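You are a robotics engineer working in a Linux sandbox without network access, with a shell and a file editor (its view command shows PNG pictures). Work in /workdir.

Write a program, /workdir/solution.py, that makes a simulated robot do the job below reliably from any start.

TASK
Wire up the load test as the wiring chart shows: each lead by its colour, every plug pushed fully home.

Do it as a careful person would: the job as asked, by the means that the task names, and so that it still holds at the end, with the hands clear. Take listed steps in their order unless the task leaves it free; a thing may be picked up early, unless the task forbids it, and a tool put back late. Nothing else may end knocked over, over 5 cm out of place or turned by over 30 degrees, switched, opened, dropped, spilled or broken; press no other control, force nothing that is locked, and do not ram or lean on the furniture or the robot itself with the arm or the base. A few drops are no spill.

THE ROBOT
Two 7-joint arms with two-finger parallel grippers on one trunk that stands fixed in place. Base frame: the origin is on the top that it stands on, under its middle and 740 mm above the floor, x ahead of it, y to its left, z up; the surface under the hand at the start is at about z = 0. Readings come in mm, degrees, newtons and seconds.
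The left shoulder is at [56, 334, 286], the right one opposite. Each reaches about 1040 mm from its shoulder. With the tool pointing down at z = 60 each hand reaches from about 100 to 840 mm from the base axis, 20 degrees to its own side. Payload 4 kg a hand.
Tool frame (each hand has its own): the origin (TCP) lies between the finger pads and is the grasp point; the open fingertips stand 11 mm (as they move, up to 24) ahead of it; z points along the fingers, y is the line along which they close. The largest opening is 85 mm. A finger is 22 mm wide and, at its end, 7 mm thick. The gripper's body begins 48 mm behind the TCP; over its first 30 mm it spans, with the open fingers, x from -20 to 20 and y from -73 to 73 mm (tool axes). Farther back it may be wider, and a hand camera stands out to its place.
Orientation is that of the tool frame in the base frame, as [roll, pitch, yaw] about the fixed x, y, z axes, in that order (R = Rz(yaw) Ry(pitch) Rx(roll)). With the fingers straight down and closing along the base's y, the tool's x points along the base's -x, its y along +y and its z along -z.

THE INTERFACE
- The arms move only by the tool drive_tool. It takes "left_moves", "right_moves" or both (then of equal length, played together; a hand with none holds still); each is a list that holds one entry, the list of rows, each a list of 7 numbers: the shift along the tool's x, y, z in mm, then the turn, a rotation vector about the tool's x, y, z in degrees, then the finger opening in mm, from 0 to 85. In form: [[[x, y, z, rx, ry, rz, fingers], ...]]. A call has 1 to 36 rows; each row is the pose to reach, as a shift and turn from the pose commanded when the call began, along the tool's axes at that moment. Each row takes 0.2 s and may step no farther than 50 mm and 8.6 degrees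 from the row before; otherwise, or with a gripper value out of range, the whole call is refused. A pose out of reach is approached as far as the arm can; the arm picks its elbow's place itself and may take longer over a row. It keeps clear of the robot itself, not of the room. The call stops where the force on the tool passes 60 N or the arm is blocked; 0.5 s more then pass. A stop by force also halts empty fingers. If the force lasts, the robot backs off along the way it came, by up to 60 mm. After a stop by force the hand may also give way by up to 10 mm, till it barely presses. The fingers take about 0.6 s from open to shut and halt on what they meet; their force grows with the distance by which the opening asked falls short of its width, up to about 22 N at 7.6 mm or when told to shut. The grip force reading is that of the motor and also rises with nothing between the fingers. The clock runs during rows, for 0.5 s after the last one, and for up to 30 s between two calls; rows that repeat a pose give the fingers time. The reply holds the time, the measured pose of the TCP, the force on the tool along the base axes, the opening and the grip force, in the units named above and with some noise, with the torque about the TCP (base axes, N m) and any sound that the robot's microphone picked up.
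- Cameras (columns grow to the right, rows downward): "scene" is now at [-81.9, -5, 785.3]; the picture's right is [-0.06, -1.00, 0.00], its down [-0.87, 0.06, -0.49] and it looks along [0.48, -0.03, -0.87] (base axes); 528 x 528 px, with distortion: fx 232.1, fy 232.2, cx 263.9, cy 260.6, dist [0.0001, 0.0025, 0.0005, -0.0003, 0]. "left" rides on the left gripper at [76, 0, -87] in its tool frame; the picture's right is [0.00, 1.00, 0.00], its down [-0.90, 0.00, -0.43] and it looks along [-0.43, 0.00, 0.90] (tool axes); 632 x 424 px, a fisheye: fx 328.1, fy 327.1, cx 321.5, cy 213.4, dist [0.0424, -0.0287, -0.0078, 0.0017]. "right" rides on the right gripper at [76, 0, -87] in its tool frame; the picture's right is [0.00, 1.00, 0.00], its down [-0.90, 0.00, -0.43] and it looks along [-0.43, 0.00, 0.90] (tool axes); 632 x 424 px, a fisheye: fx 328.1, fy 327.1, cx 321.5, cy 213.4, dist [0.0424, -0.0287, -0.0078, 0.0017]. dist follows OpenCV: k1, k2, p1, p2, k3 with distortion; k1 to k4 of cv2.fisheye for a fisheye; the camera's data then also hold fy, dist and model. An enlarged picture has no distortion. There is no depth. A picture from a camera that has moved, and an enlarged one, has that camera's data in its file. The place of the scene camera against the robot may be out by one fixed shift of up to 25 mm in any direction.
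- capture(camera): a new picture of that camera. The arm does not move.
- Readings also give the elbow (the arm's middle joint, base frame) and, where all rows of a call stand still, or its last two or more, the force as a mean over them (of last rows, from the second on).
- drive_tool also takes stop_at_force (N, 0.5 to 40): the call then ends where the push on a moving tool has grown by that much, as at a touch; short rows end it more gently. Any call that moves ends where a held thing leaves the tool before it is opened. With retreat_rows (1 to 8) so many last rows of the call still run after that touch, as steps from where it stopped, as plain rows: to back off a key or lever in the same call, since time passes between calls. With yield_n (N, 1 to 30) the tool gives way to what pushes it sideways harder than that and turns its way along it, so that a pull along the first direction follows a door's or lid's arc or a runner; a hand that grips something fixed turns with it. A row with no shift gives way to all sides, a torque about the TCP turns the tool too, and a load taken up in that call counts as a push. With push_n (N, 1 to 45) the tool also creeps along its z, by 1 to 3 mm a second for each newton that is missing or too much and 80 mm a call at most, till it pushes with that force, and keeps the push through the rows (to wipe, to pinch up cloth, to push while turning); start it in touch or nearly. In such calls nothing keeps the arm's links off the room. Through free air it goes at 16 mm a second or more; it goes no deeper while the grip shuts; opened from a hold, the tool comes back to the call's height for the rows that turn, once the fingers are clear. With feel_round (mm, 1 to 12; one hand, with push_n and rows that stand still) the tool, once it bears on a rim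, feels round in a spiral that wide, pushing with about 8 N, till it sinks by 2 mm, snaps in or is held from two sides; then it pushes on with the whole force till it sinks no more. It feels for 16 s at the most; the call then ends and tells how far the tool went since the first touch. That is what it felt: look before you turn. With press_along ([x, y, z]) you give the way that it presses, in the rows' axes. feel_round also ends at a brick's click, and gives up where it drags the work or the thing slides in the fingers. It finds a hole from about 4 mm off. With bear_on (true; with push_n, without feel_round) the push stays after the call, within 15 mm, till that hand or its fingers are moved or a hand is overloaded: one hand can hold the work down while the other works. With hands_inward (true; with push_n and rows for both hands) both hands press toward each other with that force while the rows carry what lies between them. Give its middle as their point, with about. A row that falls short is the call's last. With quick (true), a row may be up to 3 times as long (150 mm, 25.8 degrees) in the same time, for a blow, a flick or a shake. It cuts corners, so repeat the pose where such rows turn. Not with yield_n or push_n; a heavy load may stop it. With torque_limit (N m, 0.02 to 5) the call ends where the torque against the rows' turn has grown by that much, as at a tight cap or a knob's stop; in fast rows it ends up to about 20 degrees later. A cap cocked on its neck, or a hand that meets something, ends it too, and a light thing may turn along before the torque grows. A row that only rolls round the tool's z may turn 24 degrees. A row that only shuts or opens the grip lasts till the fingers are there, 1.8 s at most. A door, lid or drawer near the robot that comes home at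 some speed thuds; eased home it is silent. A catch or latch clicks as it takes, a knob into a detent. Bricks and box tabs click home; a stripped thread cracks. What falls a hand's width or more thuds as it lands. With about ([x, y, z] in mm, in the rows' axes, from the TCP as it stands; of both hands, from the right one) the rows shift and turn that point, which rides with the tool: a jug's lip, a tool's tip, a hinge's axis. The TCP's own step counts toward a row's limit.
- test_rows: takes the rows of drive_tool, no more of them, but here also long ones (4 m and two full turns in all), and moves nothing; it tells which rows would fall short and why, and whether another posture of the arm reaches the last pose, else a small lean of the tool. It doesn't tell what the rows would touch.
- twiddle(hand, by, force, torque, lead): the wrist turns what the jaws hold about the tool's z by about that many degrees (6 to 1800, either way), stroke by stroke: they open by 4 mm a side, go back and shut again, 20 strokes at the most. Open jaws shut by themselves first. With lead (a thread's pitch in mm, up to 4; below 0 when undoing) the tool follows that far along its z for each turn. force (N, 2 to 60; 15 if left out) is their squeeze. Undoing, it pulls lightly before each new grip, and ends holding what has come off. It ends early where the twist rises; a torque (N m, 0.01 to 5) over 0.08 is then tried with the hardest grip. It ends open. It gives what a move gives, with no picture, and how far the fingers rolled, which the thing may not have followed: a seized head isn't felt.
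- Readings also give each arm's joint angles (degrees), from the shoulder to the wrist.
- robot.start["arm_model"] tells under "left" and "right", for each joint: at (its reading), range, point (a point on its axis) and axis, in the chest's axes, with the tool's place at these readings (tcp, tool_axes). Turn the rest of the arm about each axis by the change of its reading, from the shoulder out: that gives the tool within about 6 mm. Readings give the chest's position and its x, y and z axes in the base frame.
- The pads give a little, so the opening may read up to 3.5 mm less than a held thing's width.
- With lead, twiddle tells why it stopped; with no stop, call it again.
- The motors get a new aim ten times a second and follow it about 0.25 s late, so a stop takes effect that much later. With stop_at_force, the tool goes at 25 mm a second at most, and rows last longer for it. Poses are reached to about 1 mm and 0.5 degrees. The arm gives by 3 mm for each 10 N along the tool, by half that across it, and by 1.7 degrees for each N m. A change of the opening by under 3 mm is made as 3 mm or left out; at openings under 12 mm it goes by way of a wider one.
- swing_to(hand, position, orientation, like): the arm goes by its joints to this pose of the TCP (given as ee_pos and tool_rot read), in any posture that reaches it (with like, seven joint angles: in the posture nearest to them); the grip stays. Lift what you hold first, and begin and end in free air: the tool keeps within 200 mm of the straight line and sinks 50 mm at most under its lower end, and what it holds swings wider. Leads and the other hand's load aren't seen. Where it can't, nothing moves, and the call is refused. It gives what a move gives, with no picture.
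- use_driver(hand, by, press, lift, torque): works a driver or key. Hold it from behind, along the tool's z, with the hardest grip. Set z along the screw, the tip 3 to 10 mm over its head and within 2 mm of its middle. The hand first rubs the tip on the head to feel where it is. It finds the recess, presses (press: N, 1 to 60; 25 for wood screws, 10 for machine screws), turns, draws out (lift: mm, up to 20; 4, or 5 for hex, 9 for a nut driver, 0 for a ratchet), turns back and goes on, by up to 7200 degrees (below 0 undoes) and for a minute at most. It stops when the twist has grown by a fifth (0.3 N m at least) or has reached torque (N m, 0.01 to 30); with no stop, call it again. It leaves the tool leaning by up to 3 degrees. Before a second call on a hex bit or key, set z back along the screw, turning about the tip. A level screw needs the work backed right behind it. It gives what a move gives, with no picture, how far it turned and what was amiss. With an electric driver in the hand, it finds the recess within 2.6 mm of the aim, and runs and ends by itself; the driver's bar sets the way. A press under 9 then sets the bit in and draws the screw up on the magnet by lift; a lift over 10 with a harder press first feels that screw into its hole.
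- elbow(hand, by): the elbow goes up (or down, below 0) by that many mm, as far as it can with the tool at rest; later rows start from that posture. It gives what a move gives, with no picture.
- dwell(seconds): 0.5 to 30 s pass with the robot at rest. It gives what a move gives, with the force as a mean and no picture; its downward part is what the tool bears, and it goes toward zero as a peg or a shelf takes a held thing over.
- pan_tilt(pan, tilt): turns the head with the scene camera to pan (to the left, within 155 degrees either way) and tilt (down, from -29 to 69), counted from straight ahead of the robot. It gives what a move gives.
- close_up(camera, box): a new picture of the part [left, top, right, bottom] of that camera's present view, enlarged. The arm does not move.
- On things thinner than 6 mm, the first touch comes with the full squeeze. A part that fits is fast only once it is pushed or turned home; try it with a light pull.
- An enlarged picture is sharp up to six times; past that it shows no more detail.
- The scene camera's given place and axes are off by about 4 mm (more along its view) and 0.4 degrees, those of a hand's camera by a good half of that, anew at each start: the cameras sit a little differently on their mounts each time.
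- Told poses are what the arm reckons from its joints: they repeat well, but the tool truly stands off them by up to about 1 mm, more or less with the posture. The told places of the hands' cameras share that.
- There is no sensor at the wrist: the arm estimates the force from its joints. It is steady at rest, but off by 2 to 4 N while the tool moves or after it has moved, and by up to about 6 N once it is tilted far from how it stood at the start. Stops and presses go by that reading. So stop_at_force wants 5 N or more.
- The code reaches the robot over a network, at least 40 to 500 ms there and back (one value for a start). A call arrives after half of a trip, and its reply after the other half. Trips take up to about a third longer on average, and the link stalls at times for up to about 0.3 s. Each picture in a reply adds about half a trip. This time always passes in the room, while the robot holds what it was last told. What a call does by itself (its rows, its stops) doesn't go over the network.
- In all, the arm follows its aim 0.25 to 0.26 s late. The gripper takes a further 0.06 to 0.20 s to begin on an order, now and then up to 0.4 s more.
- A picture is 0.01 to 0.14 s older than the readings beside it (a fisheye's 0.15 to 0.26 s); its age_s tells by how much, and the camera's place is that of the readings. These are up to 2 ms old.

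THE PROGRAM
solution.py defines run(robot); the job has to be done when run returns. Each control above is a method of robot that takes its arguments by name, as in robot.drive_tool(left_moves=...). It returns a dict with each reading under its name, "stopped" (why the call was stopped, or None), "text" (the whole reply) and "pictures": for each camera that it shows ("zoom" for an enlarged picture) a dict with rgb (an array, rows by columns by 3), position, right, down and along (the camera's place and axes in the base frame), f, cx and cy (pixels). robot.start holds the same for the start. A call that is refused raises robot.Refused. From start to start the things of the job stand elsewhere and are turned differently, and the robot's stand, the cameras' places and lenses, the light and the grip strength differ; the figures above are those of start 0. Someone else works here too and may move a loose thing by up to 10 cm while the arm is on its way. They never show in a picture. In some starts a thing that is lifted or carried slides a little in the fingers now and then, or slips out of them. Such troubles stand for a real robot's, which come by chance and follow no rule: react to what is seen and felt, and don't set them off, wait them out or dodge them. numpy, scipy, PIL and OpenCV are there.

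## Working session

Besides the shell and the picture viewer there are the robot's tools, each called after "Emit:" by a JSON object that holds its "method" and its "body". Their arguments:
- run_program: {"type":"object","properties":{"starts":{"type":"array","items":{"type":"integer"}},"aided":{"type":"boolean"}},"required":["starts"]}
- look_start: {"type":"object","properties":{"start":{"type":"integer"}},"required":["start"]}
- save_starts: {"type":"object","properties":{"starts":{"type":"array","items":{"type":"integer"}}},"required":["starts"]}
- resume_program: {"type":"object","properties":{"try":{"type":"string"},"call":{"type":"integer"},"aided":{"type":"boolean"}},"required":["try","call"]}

Start 0 reads:
clock: 0.0
left_ee_pos: [449.7, 305.3, 370.9]
left_tool_rot: [-180.0, 0.1, -179.9]
left_wrist_force: [0.0, 0.0, 0.0]
left_torque: [0.0, 0.0, 0.0]
left_finger_gap: 85.3
left_grip_force: 0.1
left_joint angles: [-46.5, 31.5, -86.2, 81.5, 31.6, 95.2, 144.1]
left_elbow: [198.8, 492.8, 647.9]
right_ee_pos: [426.2, -172.4, 307.4]
right_tool_rot: [179.9, 0.1, 180.0]
right_wrist_force: [0.0, 0.0, 0.0]
right_torque: [0.0, 0.0, 0.0]
right_finger_gap: 85.3
right_grip_force: 0.0
right_joint angles: [-10.0, 18.0, -44.7, 90.5, 12.9, 76.7, 143.8]
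right_elbow: [183.1, -359.0, 686.9]
chest position: [0.2, -0.0, 285.6]
chest axes: [[1.0, 0.0, 0.0], [0.0, 1.0, 0.0], [0.0, 0.0, 1.0]]
head pan, tilt: [-3.7, 61.0]
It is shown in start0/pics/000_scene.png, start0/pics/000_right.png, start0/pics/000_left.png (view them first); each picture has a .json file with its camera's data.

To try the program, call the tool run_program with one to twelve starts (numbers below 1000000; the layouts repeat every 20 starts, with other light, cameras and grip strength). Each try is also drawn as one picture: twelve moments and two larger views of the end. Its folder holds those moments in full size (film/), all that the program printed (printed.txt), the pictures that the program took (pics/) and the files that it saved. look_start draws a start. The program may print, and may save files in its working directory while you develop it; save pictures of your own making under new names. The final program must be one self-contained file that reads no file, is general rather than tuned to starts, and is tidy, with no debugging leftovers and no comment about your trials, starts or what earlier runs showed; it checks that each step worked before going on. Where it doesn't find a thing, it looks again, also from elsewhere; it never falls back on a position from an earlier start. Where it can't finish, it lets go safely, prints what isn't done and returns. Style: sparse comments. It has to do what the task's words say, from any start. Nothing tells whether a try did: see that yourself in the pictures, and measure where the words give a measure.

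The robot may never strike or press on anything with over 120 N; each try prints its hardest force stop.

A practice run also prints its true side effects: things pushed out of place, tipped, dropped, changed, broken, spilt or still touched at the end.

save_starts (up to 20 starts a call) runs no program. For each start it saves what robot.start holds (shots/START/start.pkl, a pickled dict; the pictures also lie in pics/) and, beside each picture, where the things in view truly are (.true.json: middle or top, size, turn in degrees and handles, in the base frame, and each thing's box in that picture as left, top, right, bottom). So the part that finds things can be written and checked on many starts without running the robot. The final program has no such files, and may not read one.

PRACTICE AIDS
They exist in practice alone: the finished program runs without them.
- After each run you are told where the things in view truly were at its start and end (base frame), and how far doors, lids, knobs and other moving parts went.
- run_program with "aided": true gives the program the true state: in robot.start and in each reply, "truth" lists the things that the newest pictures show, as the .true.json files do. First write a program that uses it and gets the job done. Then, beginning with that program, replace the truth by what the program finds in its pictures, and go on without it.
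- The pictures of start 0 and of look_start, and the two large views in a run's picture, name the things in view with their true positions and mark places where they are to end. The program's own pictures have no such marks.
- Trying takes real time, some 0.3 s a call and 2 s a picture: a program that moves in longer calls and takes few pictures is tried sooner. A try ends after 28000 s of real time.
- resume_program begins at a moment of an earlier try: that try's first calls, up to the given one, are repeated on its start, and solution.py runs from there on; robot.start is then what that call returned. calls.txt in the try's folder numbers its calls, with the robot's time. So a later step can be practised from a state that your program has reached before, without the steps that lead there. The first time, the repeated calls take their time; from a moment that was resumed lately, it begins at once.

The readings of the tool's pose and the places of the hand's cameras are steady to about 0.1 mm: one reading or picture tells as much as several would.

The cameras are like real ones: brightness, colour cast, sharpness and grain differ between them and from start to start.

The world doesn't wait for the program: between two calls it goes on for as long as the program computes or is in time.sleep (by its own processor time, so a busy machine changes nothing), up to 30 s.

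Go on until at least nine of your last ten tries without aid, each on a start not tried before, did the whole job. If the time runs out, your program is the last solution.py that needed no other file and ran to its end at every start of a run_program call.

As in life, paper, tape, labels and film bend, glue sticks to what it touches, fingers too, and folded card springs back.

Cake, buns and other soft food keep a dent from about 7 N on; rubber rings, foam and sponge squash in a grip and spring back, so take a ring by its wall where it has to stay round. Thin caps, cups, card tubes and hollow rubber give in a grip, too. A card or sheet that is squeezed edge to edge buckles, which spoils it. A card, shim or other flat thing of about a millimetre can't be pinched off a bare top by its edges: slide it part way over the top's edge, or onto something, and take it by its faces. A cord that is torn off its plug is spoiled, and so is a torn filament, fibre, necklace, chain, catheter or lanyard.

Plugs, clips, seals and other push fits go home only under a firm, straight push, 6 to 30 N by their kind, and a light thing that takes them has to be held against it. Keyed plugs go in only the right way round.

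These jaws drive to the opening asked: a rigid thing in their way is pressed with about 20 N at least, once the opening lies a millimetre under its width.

```bash
cd /workdir; ls -laR . | head -50; for f in start0/pics/*.json; do echo $f; cat $f; echo; done; nproc; free -g; python3 -c "import cv2, scipy, numpy; print(cv2.__version__, scipy.__version__, numpy.__version__)"
```

```text
.:
total 16
drwxr-xr-x  4 agent agent 4096 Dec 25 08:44 .
drwxr-xr-x 22 root  root  4096 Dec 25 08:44 ..
drwxr-xr-x  2 agent agent 4096 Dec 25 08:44 pics
drwxr-xr-x  3 agent agent 4096 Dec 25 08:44 start0

./pics:
total 8
drwxr-xr-x 2 agent agent 4096 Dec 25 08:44 .
drwxr-xr-x 4 agent agent 4096 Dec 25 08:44 ..

./start0:
total 12
drwxr-xr-x 3 agent agent 4096 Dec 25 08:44 .
drwxr-xr-x 4 agent agent 4096 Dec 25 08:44 ..
drwxr-xr-x 2 agent agent 4096 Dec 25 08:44 pics

./start0/pics:
total 1128
drwxr-xr-x 2 agent agent   4096 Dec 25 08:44 .
drwxr-xr-x 3 agent agent   4096 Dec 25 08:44 ..
-rw-r--r-- 1 agent agent    268 Jan  1  1970 000_left.json
-rw-r--r-- 1 agent agent 390719 Jan  1  1970 000_left.png
-rw-r--r-- 1 agent agent    269 Jan  1  1970 000_right.json
-rw-r--r-- 1 agent agent 372899 Jan  1  1970 000_right.png
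-rw-r--r-- 1 agent agent    273 Jan  1  1970 000_scene.json
-rw-r--r-- 1 agent agent 360908 Jan  1  1970 000_scene.png
start0/pics/000_left.json
{"position": [374.1, 305.2, 458.3], "right": [-0.0015, 1.0, -0.0015], "down": [0.9024, 0.002, 0.431], "along": [0.431, -0.0007, -0.9024], "f": 328.1, "cx": 321.5, "cy": 213.4, "fy": 327.1, "dist": [0.0424, -0.0287, -0.0078, 0.0017], "model": "fisheye", "age_s": 0.211}
start0/pics/000_right.json
{"position": [351.5, -173.1, 394.9], "right": [-0.0008, 1.0, -0.0005], "down": [0.9022, 0.0009, 0.4312], "along": [0.4312, -0.0, -0.9022], "f": 328.1, "cx": 321.5, "cy": 213.4, "fy": 327.1, "dist": [0.0424, -0.0287, -0.0078, 0.0017], "model": "fisheye", "age_s": 0.201}
start0/pics/000_scene.json
{"position": [-81.9, -5.0, 785.3], "right": [-0.0642, -0.9979, 0.0], "down": [-0.8725, 0.0561, -0.4855], "along": [0.4844, -0.0312, -0.8743], "f": 232.1, "cx": 263.9, "cy": 260.6, "fy": 232.2, "dist": [0.0001, 0.0025, 0.0005, -0.0003, 0], "model": "radial", "age_s": 0.107}
2
               total        used        free      shared  buff/cache   available
Mem:               3           0           3           0           0           3
Swap:              0           0           0
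4.12.0 1.16.1 2.3.5
```

View /workdir/start0/pics/000_scene.png

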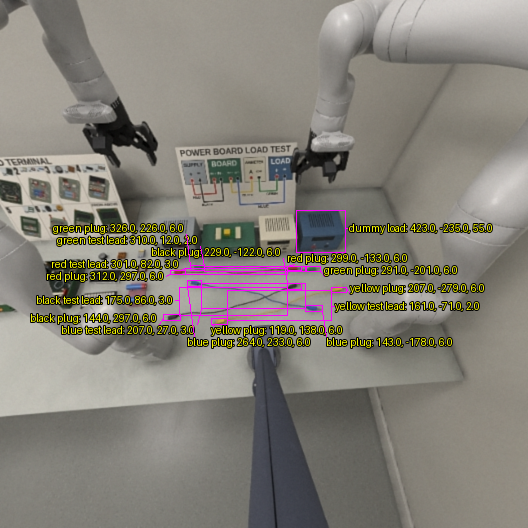

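View /workdir/start0/pics/000_right.png

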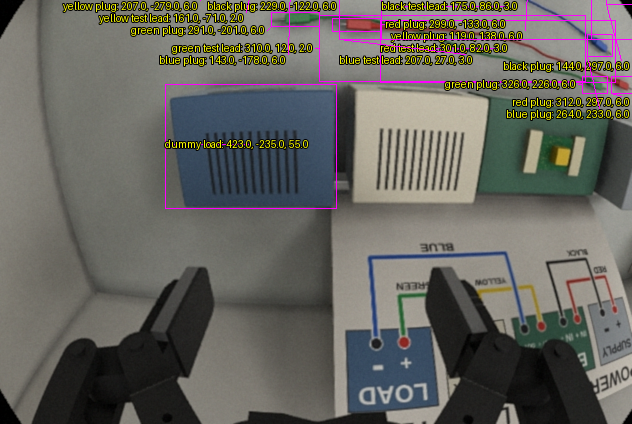

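View /workdir/start0/pics/000_left.png

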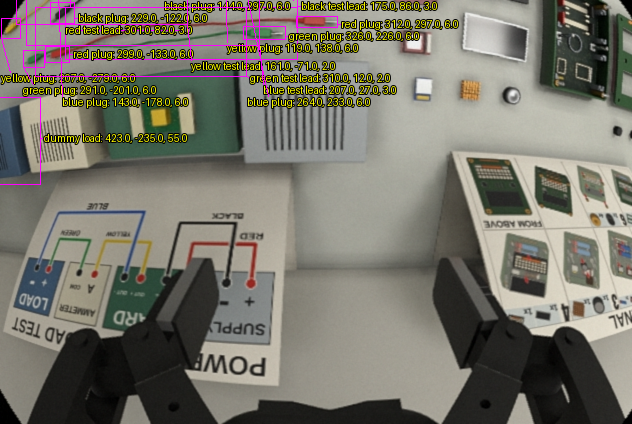

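Emit:
{"method": "save_starts", "body": {"starts": [0,1,2,3,4,5,6,7,8,9,10,11,12,13,14,15,16,17,18,19]}}

```text
shots/0: start.pkl, pics/000_scene.true.json, pics/000_right.true.json, pics/000_left.true.json
shots/1: start.pkl, pics/000_scene.true.json, pics/000_right.true.json, pics/000_left.true.json
shots/2: start.pkl, pics/000_scene.true.json, pics/000_right.true.json, pics/000_left.true.json
shots/3: start.pkl, pics/000_scene.true.json, pics/000_right.true.json, pics/000_left.true.json
shots/4: start.pkl, pics/000_scene.true.json, pics/000_right.true.json, pics/000_left.true.json
shots/5: start.pkl, pics/000_scene.true.json, pics/000_right.true.json, pics/000_left.true.json
shots/6: start.pkl, pics/000_scene.true.json, pics/000_right.true.json, pics/000_left.true.json
shots/7: start.pkl, pics/000_scene.true.json, pics/000_right.true.json, pics/000_left.true.json
shots/8: start.pkl, pics/000_scene.true.json, pics/000_right.true.json, pics/000_left.true.json
shots/9: start.pkl, pics/000_scene.true.json, pics/000_right.true.json, pics/000_left.true.json
shots/10: start.pkl, pics/000_scene.true.json, pics/000_right.true.json, pics/000_left.true.json
shots/11: start.pkl, pics/000_scene.true.json, pics/000_right.true.json, pics/000_left.true.json
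shots/12: start.pkl, pics/000_scene.true.json, pics/000_right.true.json, pics/000_left.true.json
shots/13: start.pkl, pics/000_scene.true.json, pics/000_right.true.json, pics/000_left.true.json
shots/14: start.pkl, pics/000_scene.true.json, pics/000_right.true.json, pics/000_left.true.json
shots/15: start.pkl, pics/000_scene.true.json, pics/000_right.true.json, pics/000_left.true.json
shots/16: start.pkl, pics/000_scene.true.json, pics/000_right.true.json, pics/000_left.true.json
shots/17: start.pkl, pics/000_scene.true.json, pics/000_right.true.json, pics/000_left.true.json
shots/18: start.pkl, pics/000_scene.true.json, pics/000_right.true.json, pics/000_left.true.json
shots/19: start.pkl, pics/000_scene.true.json, pics/000_right.true.json, pics/000_left.true.json
```

Emit:
{"method": "look_start", "body": {"start": 1}}

```text
clock: 0.0
left_ee_pos: [396.5, 232.5, 346.1]
left_tool_rot: [180.0, -0.1, -179.9]
left_wrist_force: [0.0, 0.0, 0.0]
left_torque: [0.0, 0.0, 0.0]
left_finger_gap: 85.3
left_grip_force: 0.0
left_joint angles: [-43.2, 27.7, -90.2, 91.8, 27.7, 88.6, 132.2]
left_elbow: [190.1, 469.0, 660.9]
right_ee_pos: [424.9, -176.4, 319.8]
right_tool_rot: [-180.0, 0.0, -180.0]
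right_wrist_force: [0.0, 0.0, 0.0]
right_torque: [0.0, 0.0, 0.0]
right_finger_gap: 85.3
right_grip_force: 0.1
right_joint angles: [-11.4, 17.3, -45.7, 89.2, 12.5, 78.8, 144.6]
right_elbow: [177.1, -361.0, 689.1]
chest position: [-0.1, 0.0, 285.7]
chest axes: [[1.0, 0.0004, 0.0], [-0.0004, 1.0, 0.0], [0.0, 0.0, 1.0]]
head pan, tilt: [-0.8, 60.3]
pictures: runs/002_start1/pics/000_scene.png, runs/002_start1/pics/000_right.png, runs/002_start1/pics/000_left.png
```

```bash
cd /workdir; ls shots/0 shots/0/pics; cat shots/0/pics/000_scene.true.json; echo; python3 -c "
import pickle
d=pickle.load(open('shots/0/start.pkl','rb'))
for k,v in d.items():
    if k=='pictures':
        for c,p in v.items(): print(c,{a:(b if a!='rgb' else b.shape) for a,b in p.items()})
    else: print(k,':',v)
"
```

```text
shots/0:
pics
start.pkl

shots/0/pics:
000_left.json
000_left.png
000_left.true.json
000_right.json
000_right.png
000_right.true.json
000_scene.json
000_scene.png
000_scene.true.json
{"time_s": 0.0, "things": [{"name": "red test lead", "centre": [301.0, 82.0, 3.0], "corners": [[300.0, -108.0, 7.0], [300.0, -108.0, 7.0], [310.0, 272.0, 6.0], [310.0, 272.0, 6.0]], "top_z": 7.0, "box": [185, 268, 287, 274]}, {"name": "red plug", "centre": [312.0, 297.0, 6.0], "size": [12.0, 12.0, 54.0], "yaw": 144.0, "tilt": 90, "foot_top_z": [0.0, 12.0], "box": [170, 270, 185, 274]}, {"name": "red plug", "centre": [299.0, -133.0, 6.0], "size": [12.0, 12.0, 54.0], "yaw": -93.0, "tilt": 89, "foot_top_z": [0.0, 13.0], "box": [287, 266, 301, 270]}, {"name": "black test lead", "centre": [175.0, 86.0, 3.0], "corners": [[149.0, 273.0, 6.0], [222.0, -98.0, 6.0], [222.0, -98.0, 6.0], [149.0, 273.0, 6.0]], "top_z": 6.0, "box": [179, 287, 287, 315]}, {"name": "black plug", "centre": [144.0, 297.0, 6.0], "size":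 [12.0, 12.0, 54.0], "yaw": -158.0, "tilt": 90, "foot_top_z": [0.0, 12.0], "box": [163, 314, 180, 320]}, {"name": "black plug", "centre": [229.0, -122.0, 6.0], "size": [12.0, 12.0, 54.0], "yaw": -49.0, "tilt": 90, "foot_top_z": [0.0, 12.0], "box": [287, 283, 301, 289]}, {"name": "yellow test lead", "centre": [161.0, -71.0, 2.0], "corners": [[125.0, 114.0, 6.0], [203.0, -255.0, 6.0], [203.0, -255.0, 6.0], [125.0, 114.0, 6.0]], "top_z": 6.0, "box": [227, 290, 331, 320]}, {"name": "yellow plug", "centre": [119.0, 138.0, 6.0], "size": [12.0, 12.0, 54.0], "yaw": -148.0, "tilt": 90, "foot_top_z": [0.0, 12.0], "box": [211, 318, 227, 324]}, {"name": "yellow plug", "centre": [207.0, -279.0, 6.0], "size": [12.0, 12.0, 54.0], "yaw": -84.0, "tilt": 90, "foot_top_z": [0.0, 12.0], "box": [331, 287, 346, 292]}, {"name": "green test lead", "centre": [310.0, 12.0, 2.0], "corners": [[290.0, -176.0, 6.0], [290.0, -176.0, 6.0], [324.0, 201.0, 6.0], [324.0, 201.0, 6.0]], "top_z": 6.0, "box": [204, 266, 306, 271]}, {"name": "green plug", "centre": [326.0, 226.0, 6.0], "size": [12.0, 12.0, 54.0], "yaw": 62.0, "tilt": 90, "foot_top_z": [0.0, 12.0], "box": [190, 265, 204, 270]}, {"name": "green plug", "centre": [291.0, -201.0, 6.0], "size": [12.0, 12.0, 54.0], "yaw": -161.0, "tilt": 90, "foot_top_z": [0.0, 12.0], "box": [305, 266, 320, 271]}, {"name": "blue test lead", "centre": [207.0, 27.0, 3.0], "corners": [[148.0, -153.0, 6.0], [148.0, -153.0, 6.0], [258.0, 209.0, 6.0], [258.0, 209.0, 6.0]], "top_z": 6.0, "box": [201, 283, 305, 308]}, {"name": "blue plug", "centre": [264.0, 233.0, 6.0], "size": [12.0, 12.0, 54.0], "yaw": 45.0, "tilt": 90, "foot_top_z": [0.0, 12.0], "box": [187, 280, 201, 286]}, {"name": "blue plug", "centre": [143.0, -178.0, 6.0], "size": [12.0, 12.0, 54.0], "yaw": -108.0, "tilt":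 90, "foot_top_z": [0.0, 12.0], "box": [305, 305, 322, 311]}, {"name": "dummy load", "centre": [423.0, -235.0, 55.0], "size": [150.0, 110.0, 110.0], "yaw": -90.0, "tilt": 0, "foot_top_z": [0.0, 110.0], "box": [296, 210, 345, 252]}]}
stopped : None
text : clock: 0.0
left_ee_pos: [449.7, 305.3, 370.9]
left_tool_rot: [-180.0, 0.1, -179.9]
left_wrist_force: [0.0, 0.0, 0.0]
left_torque: [0.0, 0.0, 0.0]
left_finger_gap: 85.3
left_grip_force: 0.1
left_joint angles: [-46.5, 31.5, -86.2, 81.5, 31.6, 95.2, 144.1]
left_elbow: [198.8, 492.8, 647.9]
right_ee_pos: [426.2, -172.4, 307.4]
right_tool_rot: [179.9, 0.1, 180.0]
right_wrist_force: [0.0, 0.0, 0.0]
right_torque: [0.0, 0.0, 0.0]
right_finger_gap: 85.3
right_grip_force: 0.0
right_joint angles: [-10.0, 18.0, -44.7, 90.5, 12.9, 76.7, 143.8]
right_elbow: [183.1, -359.0, 686.9]
chest position: [0.2, -0.0, 285.6]
chest axes: [[1.0, 0.0, 0.0], [0.0, 1.0, 0.0], [0.0, 0.0, 1.0]]
head pan, tilt: [-3.7, 61.0]
clock : 0.0
left_ee_pos : [449.7, 305.3, 370.9]
left_tool_rot : [-180.0, 0.1, -179.9]
left_wrist_force : [0.0, 0.0, 0.0]
left_torque : [0.0, 0.0, 0.0]
left_finger_gap : 85.3
left_grip_force : 0.1
left_joint angles : [-46.5, 31.5, -86.2, 81.5, 31.6, 95.2, 144.1]
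left_elbow : [198.8, 492.8, 647.9]
right_ee_pos : [426.2, -172.4, 307.4]
right_tool_rot : [179.9, 0.1, 180.0]
right_wrist_force : [0.0, 0.0, 0.0]
right_torque : [0.0, 0.0, 0.0]
right_finger_gap : 85.3
right_grip_force : 0.0
right_joint angles : [-10.0, 18.0, -44.7, 90.5, 12.9, 76.7, 143.8]
right_elbow : [183.1, -359.0, 686.9]
chest position : [0.2, -0.0, 285.6]
chest axes : [[1.0, 0.0, 0.0], [0.0, 1.0, 0.0], [0.0, 0.0, 1.0]]
head pan, tilt : [-3.7, 61.0]
scene {'position': array([-81.9,  -5. , 785.3]), 'right': array([-0.0642, -0.9979,  0.    ]), 'down': array([-0.8725,  0.0561, -0.4855]), 'along': array([ 0.4844, -0.0312, -0.8743]), 'f': 232.1, 'cx': 263.9, 'cy': 260.6, 'fy': 232.2, 'dist': array([ 0.0001,  0.0025,  0.0005, -0.0003,  0.    ]), 'model': 'radial', 'age_s': 0.107, 'rgb': (528, 528, 3)}
right {'position': array([ 351.5, -173.1,  394.9]), 'right': array([-8.e-04,  1.e+00, -5.e-04]), 'down': array([9.022e-01, 9.000e-04, 4.312e-01]), 'along': array([ 0.4312, -0.    , -0.9022]), 'f': 328.1, 'cx': 321.5, 'cy': 213.4, 'fy': 327.1, 'dist': array([ 0.0424, -0.0287, -0.0078,  0.0017]), 'model': 'fisheye', 'age_s': 0.201, 'rgb': (424, 632, 3)}
left {'position': array([374.1, 305.2, 458.3]), 'right': array([-0.0015,  1.    , -0.0015]), 'down': array([0.9024, 0.002 , 0.431 ]), 'along': array([ 4.310e-01, -7.000e-04, -9.024e-01]), 'f': 328.1, 'cx': 321.5, 'cy': 213.4, 'fy': 327.1, 'dist': array([ 0.0424, -0.0287, -0.0078,  0.0017]), 'model': 'fisheye', 'age_s': 0.211, 'rgb': (424, 632, 3)}
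arm_model : {'left': {'at': [-46.49, 31.47, -86.2, 81.51, 31.57, 95.2, 144.09], 'range': [[-175.0, 175.0], [-126.0, 126.0], [-175.0, 175.0], [2.0, 145.0], [-175.0, 175.0], [-117.0, 117.0], [-175.0, 175.0]], 'point': [[60.0, 330.0, -128.3], [56.1, 333.7, 0.0], [127.1, 417.7, 179.5], [199.3, 493.1, 362.2], [364.1, 367.4, 384.7], [449.5, 305.5, 394.4], [449.6, 305.3, 226.9]], 'axis': [[0.0, 0.0, -1.0], [-0.7252, 0.6885, 0.0], [0.3594, 0.3786, 0.8529], [0.5379, 0.6629, -0.5209], [0.8073, -0.583, 0.0917], [0.5854, 0.8107, 0.0005], [0.0012, -0.0002, -1.0]], 'slides': [False, False, False, False, False, False, False], 'tcp': [449.8, 305.3, 84.9], 'tool_axes': [[-1.0, -0.0013, -0.0012], [-0.0013, 1.0, -0.0002], [0.0012, -0.0002, -1.0]]}, 'right': {'at': [-10.0, 18.01, -44.69, 90.5, 12.91, 76.71, 143.8], 'range': [[-175.0, 175.0], [-126.0, 126.0], [-175.0, 175.0], [2.0, 145.0], [-175.0, 175.0], [-117.0, 117.0], [-175.0, 175.0]], 'point': [[60.0, -330.0, -128.3], [59.1, -335.3, 0.0], [122.0, -352.9, 200.1], [182.7, -359.0, 401.6], [342.9, -233.8, 355.4], [426.0, -172.7, 331.2], [426.1, -172.4, 163.8]], 'axis': [[0.0, 0.0, 1.0], [0.1737, 0.9848, 0.0], [-0.3045, 0.0537, -0.951], [-0.5351, 0.8163, 0.2175], [-0.7853, -0.5756, 0.2282], [-0.5912, 0.8065, 0.0], [-0.0013, -0.001, 1.0]], 'slides': [False, False, False, False, False, False, False], 'tcp': [426.3, -172.2, 21.7], 'tool_axes': [[-1.0, -0.0008, -0.0013], [-0.0008, 1.0, 0.001], [0.0013, 0.001, -1.0]]}}
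```

View /workdir/runs/002_start1/pics/000_scene.png

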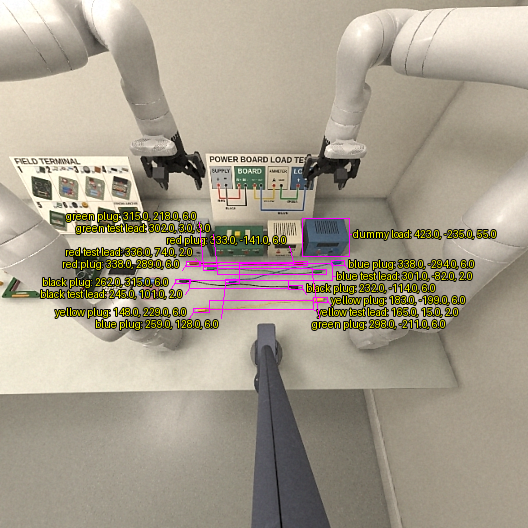

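```bash
cd /workdir; mkdir -p dev; cat > dev/mont.py <<'E'
import pickle, numpy as np, cv2, json
ims=[]
for s in range(20):
    d=pickle.load(open(f'shots/{s}/start.pkl','rb'))
    im=d['pictures']['scene']['rgb'][120:360,130:400]
    im=cv2.resize(im,None,fx=2.4,fy=2.4,interpolation=cv2.INTER_CUBIC)
    cv2.putText(im,str(s),(5,25),0,0.9,(255,0,0),2)
    ims.append(im)
    t=json.load(open(f'shots/{s}/pics/000_scene.true.json'))['things']
    print(s,d['head pan, tilt'],d['pictures']['scene']['position'],d['pictures']['scene']['f'],d['left_ee_pos'],d['right_ee_pos'],d['chest position'])
    print('   ',[(x['name'][:-5],[int(v) for v in x['centre']]) for x in t if 'plug' in x['name']])
    print('   ',[(x['name'],x['centre'],x.get('yaw'),x.get('size')) for x in t if 'plug' not in x['name'] and 'lead' not in x['name']])
for k in range(4):
    g=ims[k*6:(k+1)*6]
    while len(g)<6: g.append(np.zeros_like(ims[0]))
    m=np.vstack([np.hstack(g[:3]),np.hstack(g[3:])])
    cv2.imwrite(f'dev/m{k}.png',m[:,:,::-1])
E
python3 dev/mont.py
```

```text
0 [-3.7, 61.0] [-81.9  -5.  785.3] 232.1 [449.7, 305.3, 370.9] [426.2, -172.4, 307.4] [0.2, -0.0, 285.6]
    [('red', [312, 297, 6]), ('red', [299, -133, 6]), ('black', [144, 297, 6]), ('black', [229, -122, 6]), ('yellow', [119, 138, 6]), ('yellow', [207, -279, 6]), ('green', [326, 226, 6]), ('green', [291, -201, 6]), ('blue', [264, 233, 6]), ('blue', [143, -178, 6])]
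    [('dummy load', [423.0, -235.0, 55.0], -90.0, [150.0, 110.0, 110.0])]
1 [-0.8, 60.3] [-80.6  -1.1 786.3] 219.8 [396.5, 232.5, 346.1] [424.9, -176.4, 319.8] [-0.1, 0.0, 285.7]
    [('red', [338, 289, 6]), ('red', [333, -141, 6]), ('black', [262, 315, 6]), ('black', [232, -114, 6]), ('yellow', [148, 229, 6]), ('yellow', [183, -199, 6]), ('green', [315, 218, 6]), ('green', [298, -211, 6]), ('blue', [259, 128, 6]), ('blue', [338, -294, 6])]
    [('dummy load', [423.0, -235.0, 55.0], -90.0, [150.0, 110.0, 110.0])]
2 [9.6, 63.7] [-87.2  12.4 781.6] 269.2 [459.9, 289.7, 292.6] [429.6, -163.8, 311.2] [0.1, -0.1, 285.8]
    [('red', [287, 232, 6]), ('red', [290, -198, 6]), ('black', [180, 337, 6]), ('black', [216, -91, 6]), ('yellow', [152, 265, 6]), ('yellow', [149, -165, 6]), ('green', [324, 181, 6]), ('green', [330, -249, 6]), ('blue', [250, 154, 6]), ('blue', [248, -276, 6])]
    [('bench supply', [401.0, 288.0, 58.0], -89.0, [135.0, 110.0, 115.0])]
3 [-0.4, 56.1] [-7.440e+01 -6.000e-01  7.922e+02] 224.6 [453.2, 300.2, 285.0] [439.2, -138.5, 280.8] [0.2, -0.2, 285.6]
    [('red', [250, 318, 6]), ('red', [270, -112, 6]), ('black', [180, 315, 6]), ('black', [213, -114, 6]), ('yellow', [157, 222, 6]), ('yellow', [188, -207, 6]), ('green', [305, 223, 6]), ('green', [327, -206, 6]), ('blue', [299, 145, 6]), ('blue', [301, -285, 6])]
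    [('bench supply', [423.0, 285.0, 58.0], -90.0, [135.0, 110.0, 115.0])]
4 [-3.3, 59.5] [-79.6  -4.6 787.4] 259.5 [331.8, 177.2, 370.6] [366.3, -86.1, 369.2] [-0.1, 0.2, 285.8]
    [('red', [283, 318, 6]), ('red', [347, -106, 6]), ('black', [209, 306, 6]), ('black', [202, -124, 6]), ('yellow', [166, 184, 6]), ('yellow', [168, -245, 6]), ('green', [335, 225, 6]), ('green', [301, -201, 6]), ('blue', [273, 124, 6]), ('blue', [240, -305, 6])]
    [('bench ammeter', [423.0, -77.0, 50.0], -90.0, [130.0, 110.0, 100.0])]
5 [-1.9, 61.1] [-82.   -2.6 785.1] 225.7 [405.0, 218.0, 357.5] [440.0, -134.1, 330.4] [-0.0, -0.1, 285.6]
    [('red', [240, 351, 6]), ('red', [280, -77, 6]), ('black', [205, 308, 6]), ('black', [171, -110, 6]), ('yellow', [168, 124, 6]), ('yellow', [215, -302, 6]), ('green', [312, 274, 6]), ('green', [318, -156, 6]), ('blue', [248, 185, 6]), ('blue', [168, -237, 6])]
    [('bench ammeter', [423.0, -77.0, 50.0], -90.0, [130.0, 110.0, 100.0])]
6 [-8.7, 62.0] [-84.3 -11.6 783.9] 261.4 [442.7, 123.5, 314.2] [497.1, -218.8, 267.4] [-0.0, -0.1, 285.7]
    [('red', [287, 288, 6]), ('red', [297, -142, 6]), ('black', [222, 158, 6]), ('black', [285, -267, 6]), ('yellow', [195, 254, 6]), ('yellow', [118, -169, 6]), ('green', [331, 164, 6]), ('green', [322, -265, 6]), ('blue', [242, 68, 6]), ('blue', [326, -354, 6])]
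    [('dummy load', [423.0, -285.0, 55.0], -90.0, [150.0, 110.0, 110.0])]
7 [-14.3, 68.8] [-96.6 -16.2 775.5] 206.8 [458.7, 42.6, 376.4] [422.4, -342.2, 294.6] [-0.2, 0.1, 285.7]
    [('red', [274, 237, 6]), ('red', [298, -192, 6]), ('black', [143, 191, 6]), ('black', [206, -234, 6]), ('yellow', [198, -9, 6]), ('yellow', [296, -410, 6]), ('green', [315, 96, 6]), ('green', [340, -333, 6]), ('blue', [252, 75, 6]), ('blue', [234, -355, 6])]
    [('dummy load', [423.0, -335.0, 55.0], -90.0, [150.0, 110.0, 110.0])]
8 [10.3, 65.6] [-90.4  12.7 779.3] 244.6 [466.3, 399.9, 342.8] [373.0, -47.7, 314.1] [-0.1, -0.0, 285.8]
    [('red', [223, 373, 6]), ('red', [244, -57, 6]), ('black', [125, 330, 6]), ('black', [140, -99, 6]), ('yellow', [145, 188, 6]), ('yellow', [93, -238, 6]), ('green', [259, 213, 6]), ('green', [281, -216, 6]), ('blue', [258, 292, 6]), ('blue', [223, -134, 6])]
    [('bench ammeter', [373.0, -27.0, 50.0], -90.0, [130.0, 110.0, 100.0])]
9 [6.6, 68.8] [-95.    7.5 775.5] 246.5 [437.3, 140.1, 352.2] [467.5, -276.4, 342.5] [-0.0, -0.1, 285.8]
    [('red', [256, 292, 6]), ('red', [245, -138, 6]), ('black', [143, 242, 6]), ('black', [152, -187, 6]), ('yellow', [184, 257, 6]), ('yellow', [107, -157, 6]), ('green', [273, 147, 6]), ('green', [269, -283, 6]), ('blue', [191, 136, 6]), ('blue', [186, -294, 6])]
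    [('dummy load', [354.0, -288.0, 55.0], -87.0, [150.0, 110.0, 110.0])]
10 [4.5, 61.4] [-82.6   6.1 784.8] 261.0 [381.5, 256.3, 328.9] [362.5, -98.8, 361.9] [-0.2, 0.1, 286.1]
    [('red', [303, 295, 6]), ('red', [272, -133, 6]), ('black', [261, 293, 6]), ('black', [167, -127, 6]), ('yellow', [173, 195, 6]), ('yellow', [139, -233, 6]), ('green', [318, 169, 6]), ('green', [331, -260, 6]), ('blue', [257, 194, 6]), ('blue', [230, -234, 6])]
    [('bench supply', [423.0, 285.0, 58.0], -90.0, [135.0, 110.0, 115.0])]
11 [7.4, 63.2] [-85.8   9.6 782.3] 265.7 [494.8, 224.9, 272.5] [445.9, -113.4, 314.9] [-0.2, 0.0, 285.9]
    [('red', [210, 342, 6]), ('red', [289, -69, 6]), ('black', [142, 266, 6]), ('black', [218, -157, 6]), ('yellow', [208, 127, 6]), ('yellow', [206, -300, 6]), ('green', [340, 186, 6]), ('green', [290, -241, 6]), ('blue', [258, 225, 6]), ('blue', [256, -198, 6])]
    [('bench supply', [423.0, 285.0, 58.0], -90.0, [135.0, 110.0, 115.0])]
12 [-1.6, 68.8] [-94.6  -1.8 775.5] 228.9 [395.0, 234.6, 357.6] [449.3, -98.9, 289.7] [0.1, -0.1, 285.8]
    [('red', [308, 347, 6]), ('red', [339, -81, 6]), ('black', [134, 316, 6]), ('black', [213, -104, 6]), ('yellow', [188, 198, 6]), ('yellow', [176, -232, 6]), ('green', [315, 180, 6]), ('green', [324, -250, 6]), ('blue', [251, 279, 6]), ('blue', [251, -151, 6])]
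    [('bench ammeter', [423.0, -77.0, 50.0], -90.0, [130.0, 110.0, 100.0])]
13 [16.5, 68.8] [-97.3  18.6 775.5] 201.7 [436.7, 323.9, 269.6] [367.1, -81.9, 362.7] [0.1, 0.1, 285.5]
    [('red', [265, 369, 6]), ('red', [279, -61, 6]), ('black', [222, 362, 6]), ('black', [221, -68, 6]), ('yellow', [182, 290, 6]), ('yellow', [113, -134, 6]), ('green', [315, 283, 6]), ('green', [311, -147, 6]), ('blue', [258, 259, 6]), ('blue', [255, -171, 6])]
    [('bench supply', [408.0, 335.0, 58.0], -89.0, [135.0, 110.0, 115.0])]
14 [-5.6, 62.6] [-84.6  -7.3 783.1] 211.1 [365.5, 89.3, 348.7] [440.0, -371.3, 321.6] [0.1, -0.1, 285.9]
    [('red', [316, 192, 6]), ('red', [255, -233, 6]), ('black', [183, 212, 6]), ('black', [173, -217, 6]), ('yellow', [161, 86, 6]), ('yellow', [200, -341, 6]), ('green', [339, 80, 6]), ('green', [334, -350, 6]), ('blue', [256, 16, 6]), ('blue', [296, -409, 6])]
    [('dummy load', [423.0, -335.0, 55.0], -90.0, [150.0, 110.0, 110.0])]
15 [5.1, 66.2] [-90.5   6.2 778.6] 223.9 [500.0, 391.8, 300.5] [374.1, -33.9, 285.3] [0.1, 0.1, 285.7]
    [('red', [255, 335, 6]), ('red', [230, -94, 6]), ('black', [207, 371, 6]), ('black', [164, -57, 6]), ('yellow', [96, 162, 6]), ('yellow', [179, -260, 6]), ('green', [263, 251, 6]), ('green', [241, -178, 6]), ('blue', [162, 351, 6]), ('blue', [83, -71, 6])]
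    [('bench ammeter', [373.0, -27.0, 50.0], -90.0, [130.0, 110.0, 100.0])]
16 [7.7, 65.4] [-89.5   9.6 779.6] 205.3 [511.6, 361.9, 311.7] [375.8, -19.3, 292.5] [0.1, 0.1, 285.8]
    [('red', [329, 371, 6]), ('red', [266, -54, 6]), ('black', [228, 339, 6]), ('black', [121, -78, 6]), ('yellow', [178, 329, 6]), ('yellow', [69, -87, 6]), ('green', [245, 261, 6]), ('green', [300, -157, 6]), ('blue', [236, 237, 6]), ('blue', [259, -192, 6])]
    [('bench ammeter', [423.0, -27.0, 50.0], -90.0, [130.0, 110.0, 100.0])]
17 [-7.3, 68.8] [-95.1  -8.3 775.5] 208.3 [352.2, 131.4, 371.6] [422.2, -183.0, 372.5] [0.2, 0.2, 285.7]
    [('red', [251, 226, 6]), ('red', [253, -204, 6]), ('black', [155, 232, 6]), ('black', [177, -197, 6]), ('yellow', [9, 253, 6]), ('yellow', [133, -159, 6]), ('green', [278, 100, 6]), ('green', [260, -330, 6]), ('blue', [197, 119, 6]), ('blue', [135, -303, 6])]
    [('bench ammeter', [373.0, -127.0, 50.0], -90.0, [130.0, 110.0, 100.0])]
18 [8.7, 65.8] [-90.4  10.7 779. ] 275.6 [398.2, 230.0, 370.4] [442.0, -124.0, 296.9] [0.0, 0.0, 285.8]
    [('red', [331, 271, 6]), ('red', [292, -145, 6]), ('black', [158, 302, 6]), ('black', [206, -125, 6]), ('yellow', [106, 241, 6]), ('yellow', [164, -185, 6]), ('green', [298, 175, 6]), ('green', [335, -245, 6]), ('blue', [173, 227, 6]), ('blue', [231, -199, 6])]
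    [('bench ammeter', [423.0, -77.0, 50.0], -90.0, [130.0, 110.0, 100.0])]
19 [-13.7, 64.1] [-88.8 -17.4 781.1] 273.5 [535.9, 89.6, 298.9] [491.4, -392.4, 280.0] [0.1, -0.1, 285.8]
    [('red', [277, 217, 6]), ('red', [293, -213, 6]), ('black', [334, 184, 6]), ('black', [339, -246, 6]), ('yellow', [180, 54, 6]), ('yellow', [134, -374, 6]), ('green', [322, 92, 6]), ('green', [334, -338, 6]), ('blue', [189, 144, 6]), ('blue', [245, -283, 6])]
    [('dummy load', [423.0, -335.0, 55.0], -90.0, [150.0, 110.0, 110.0])]
```

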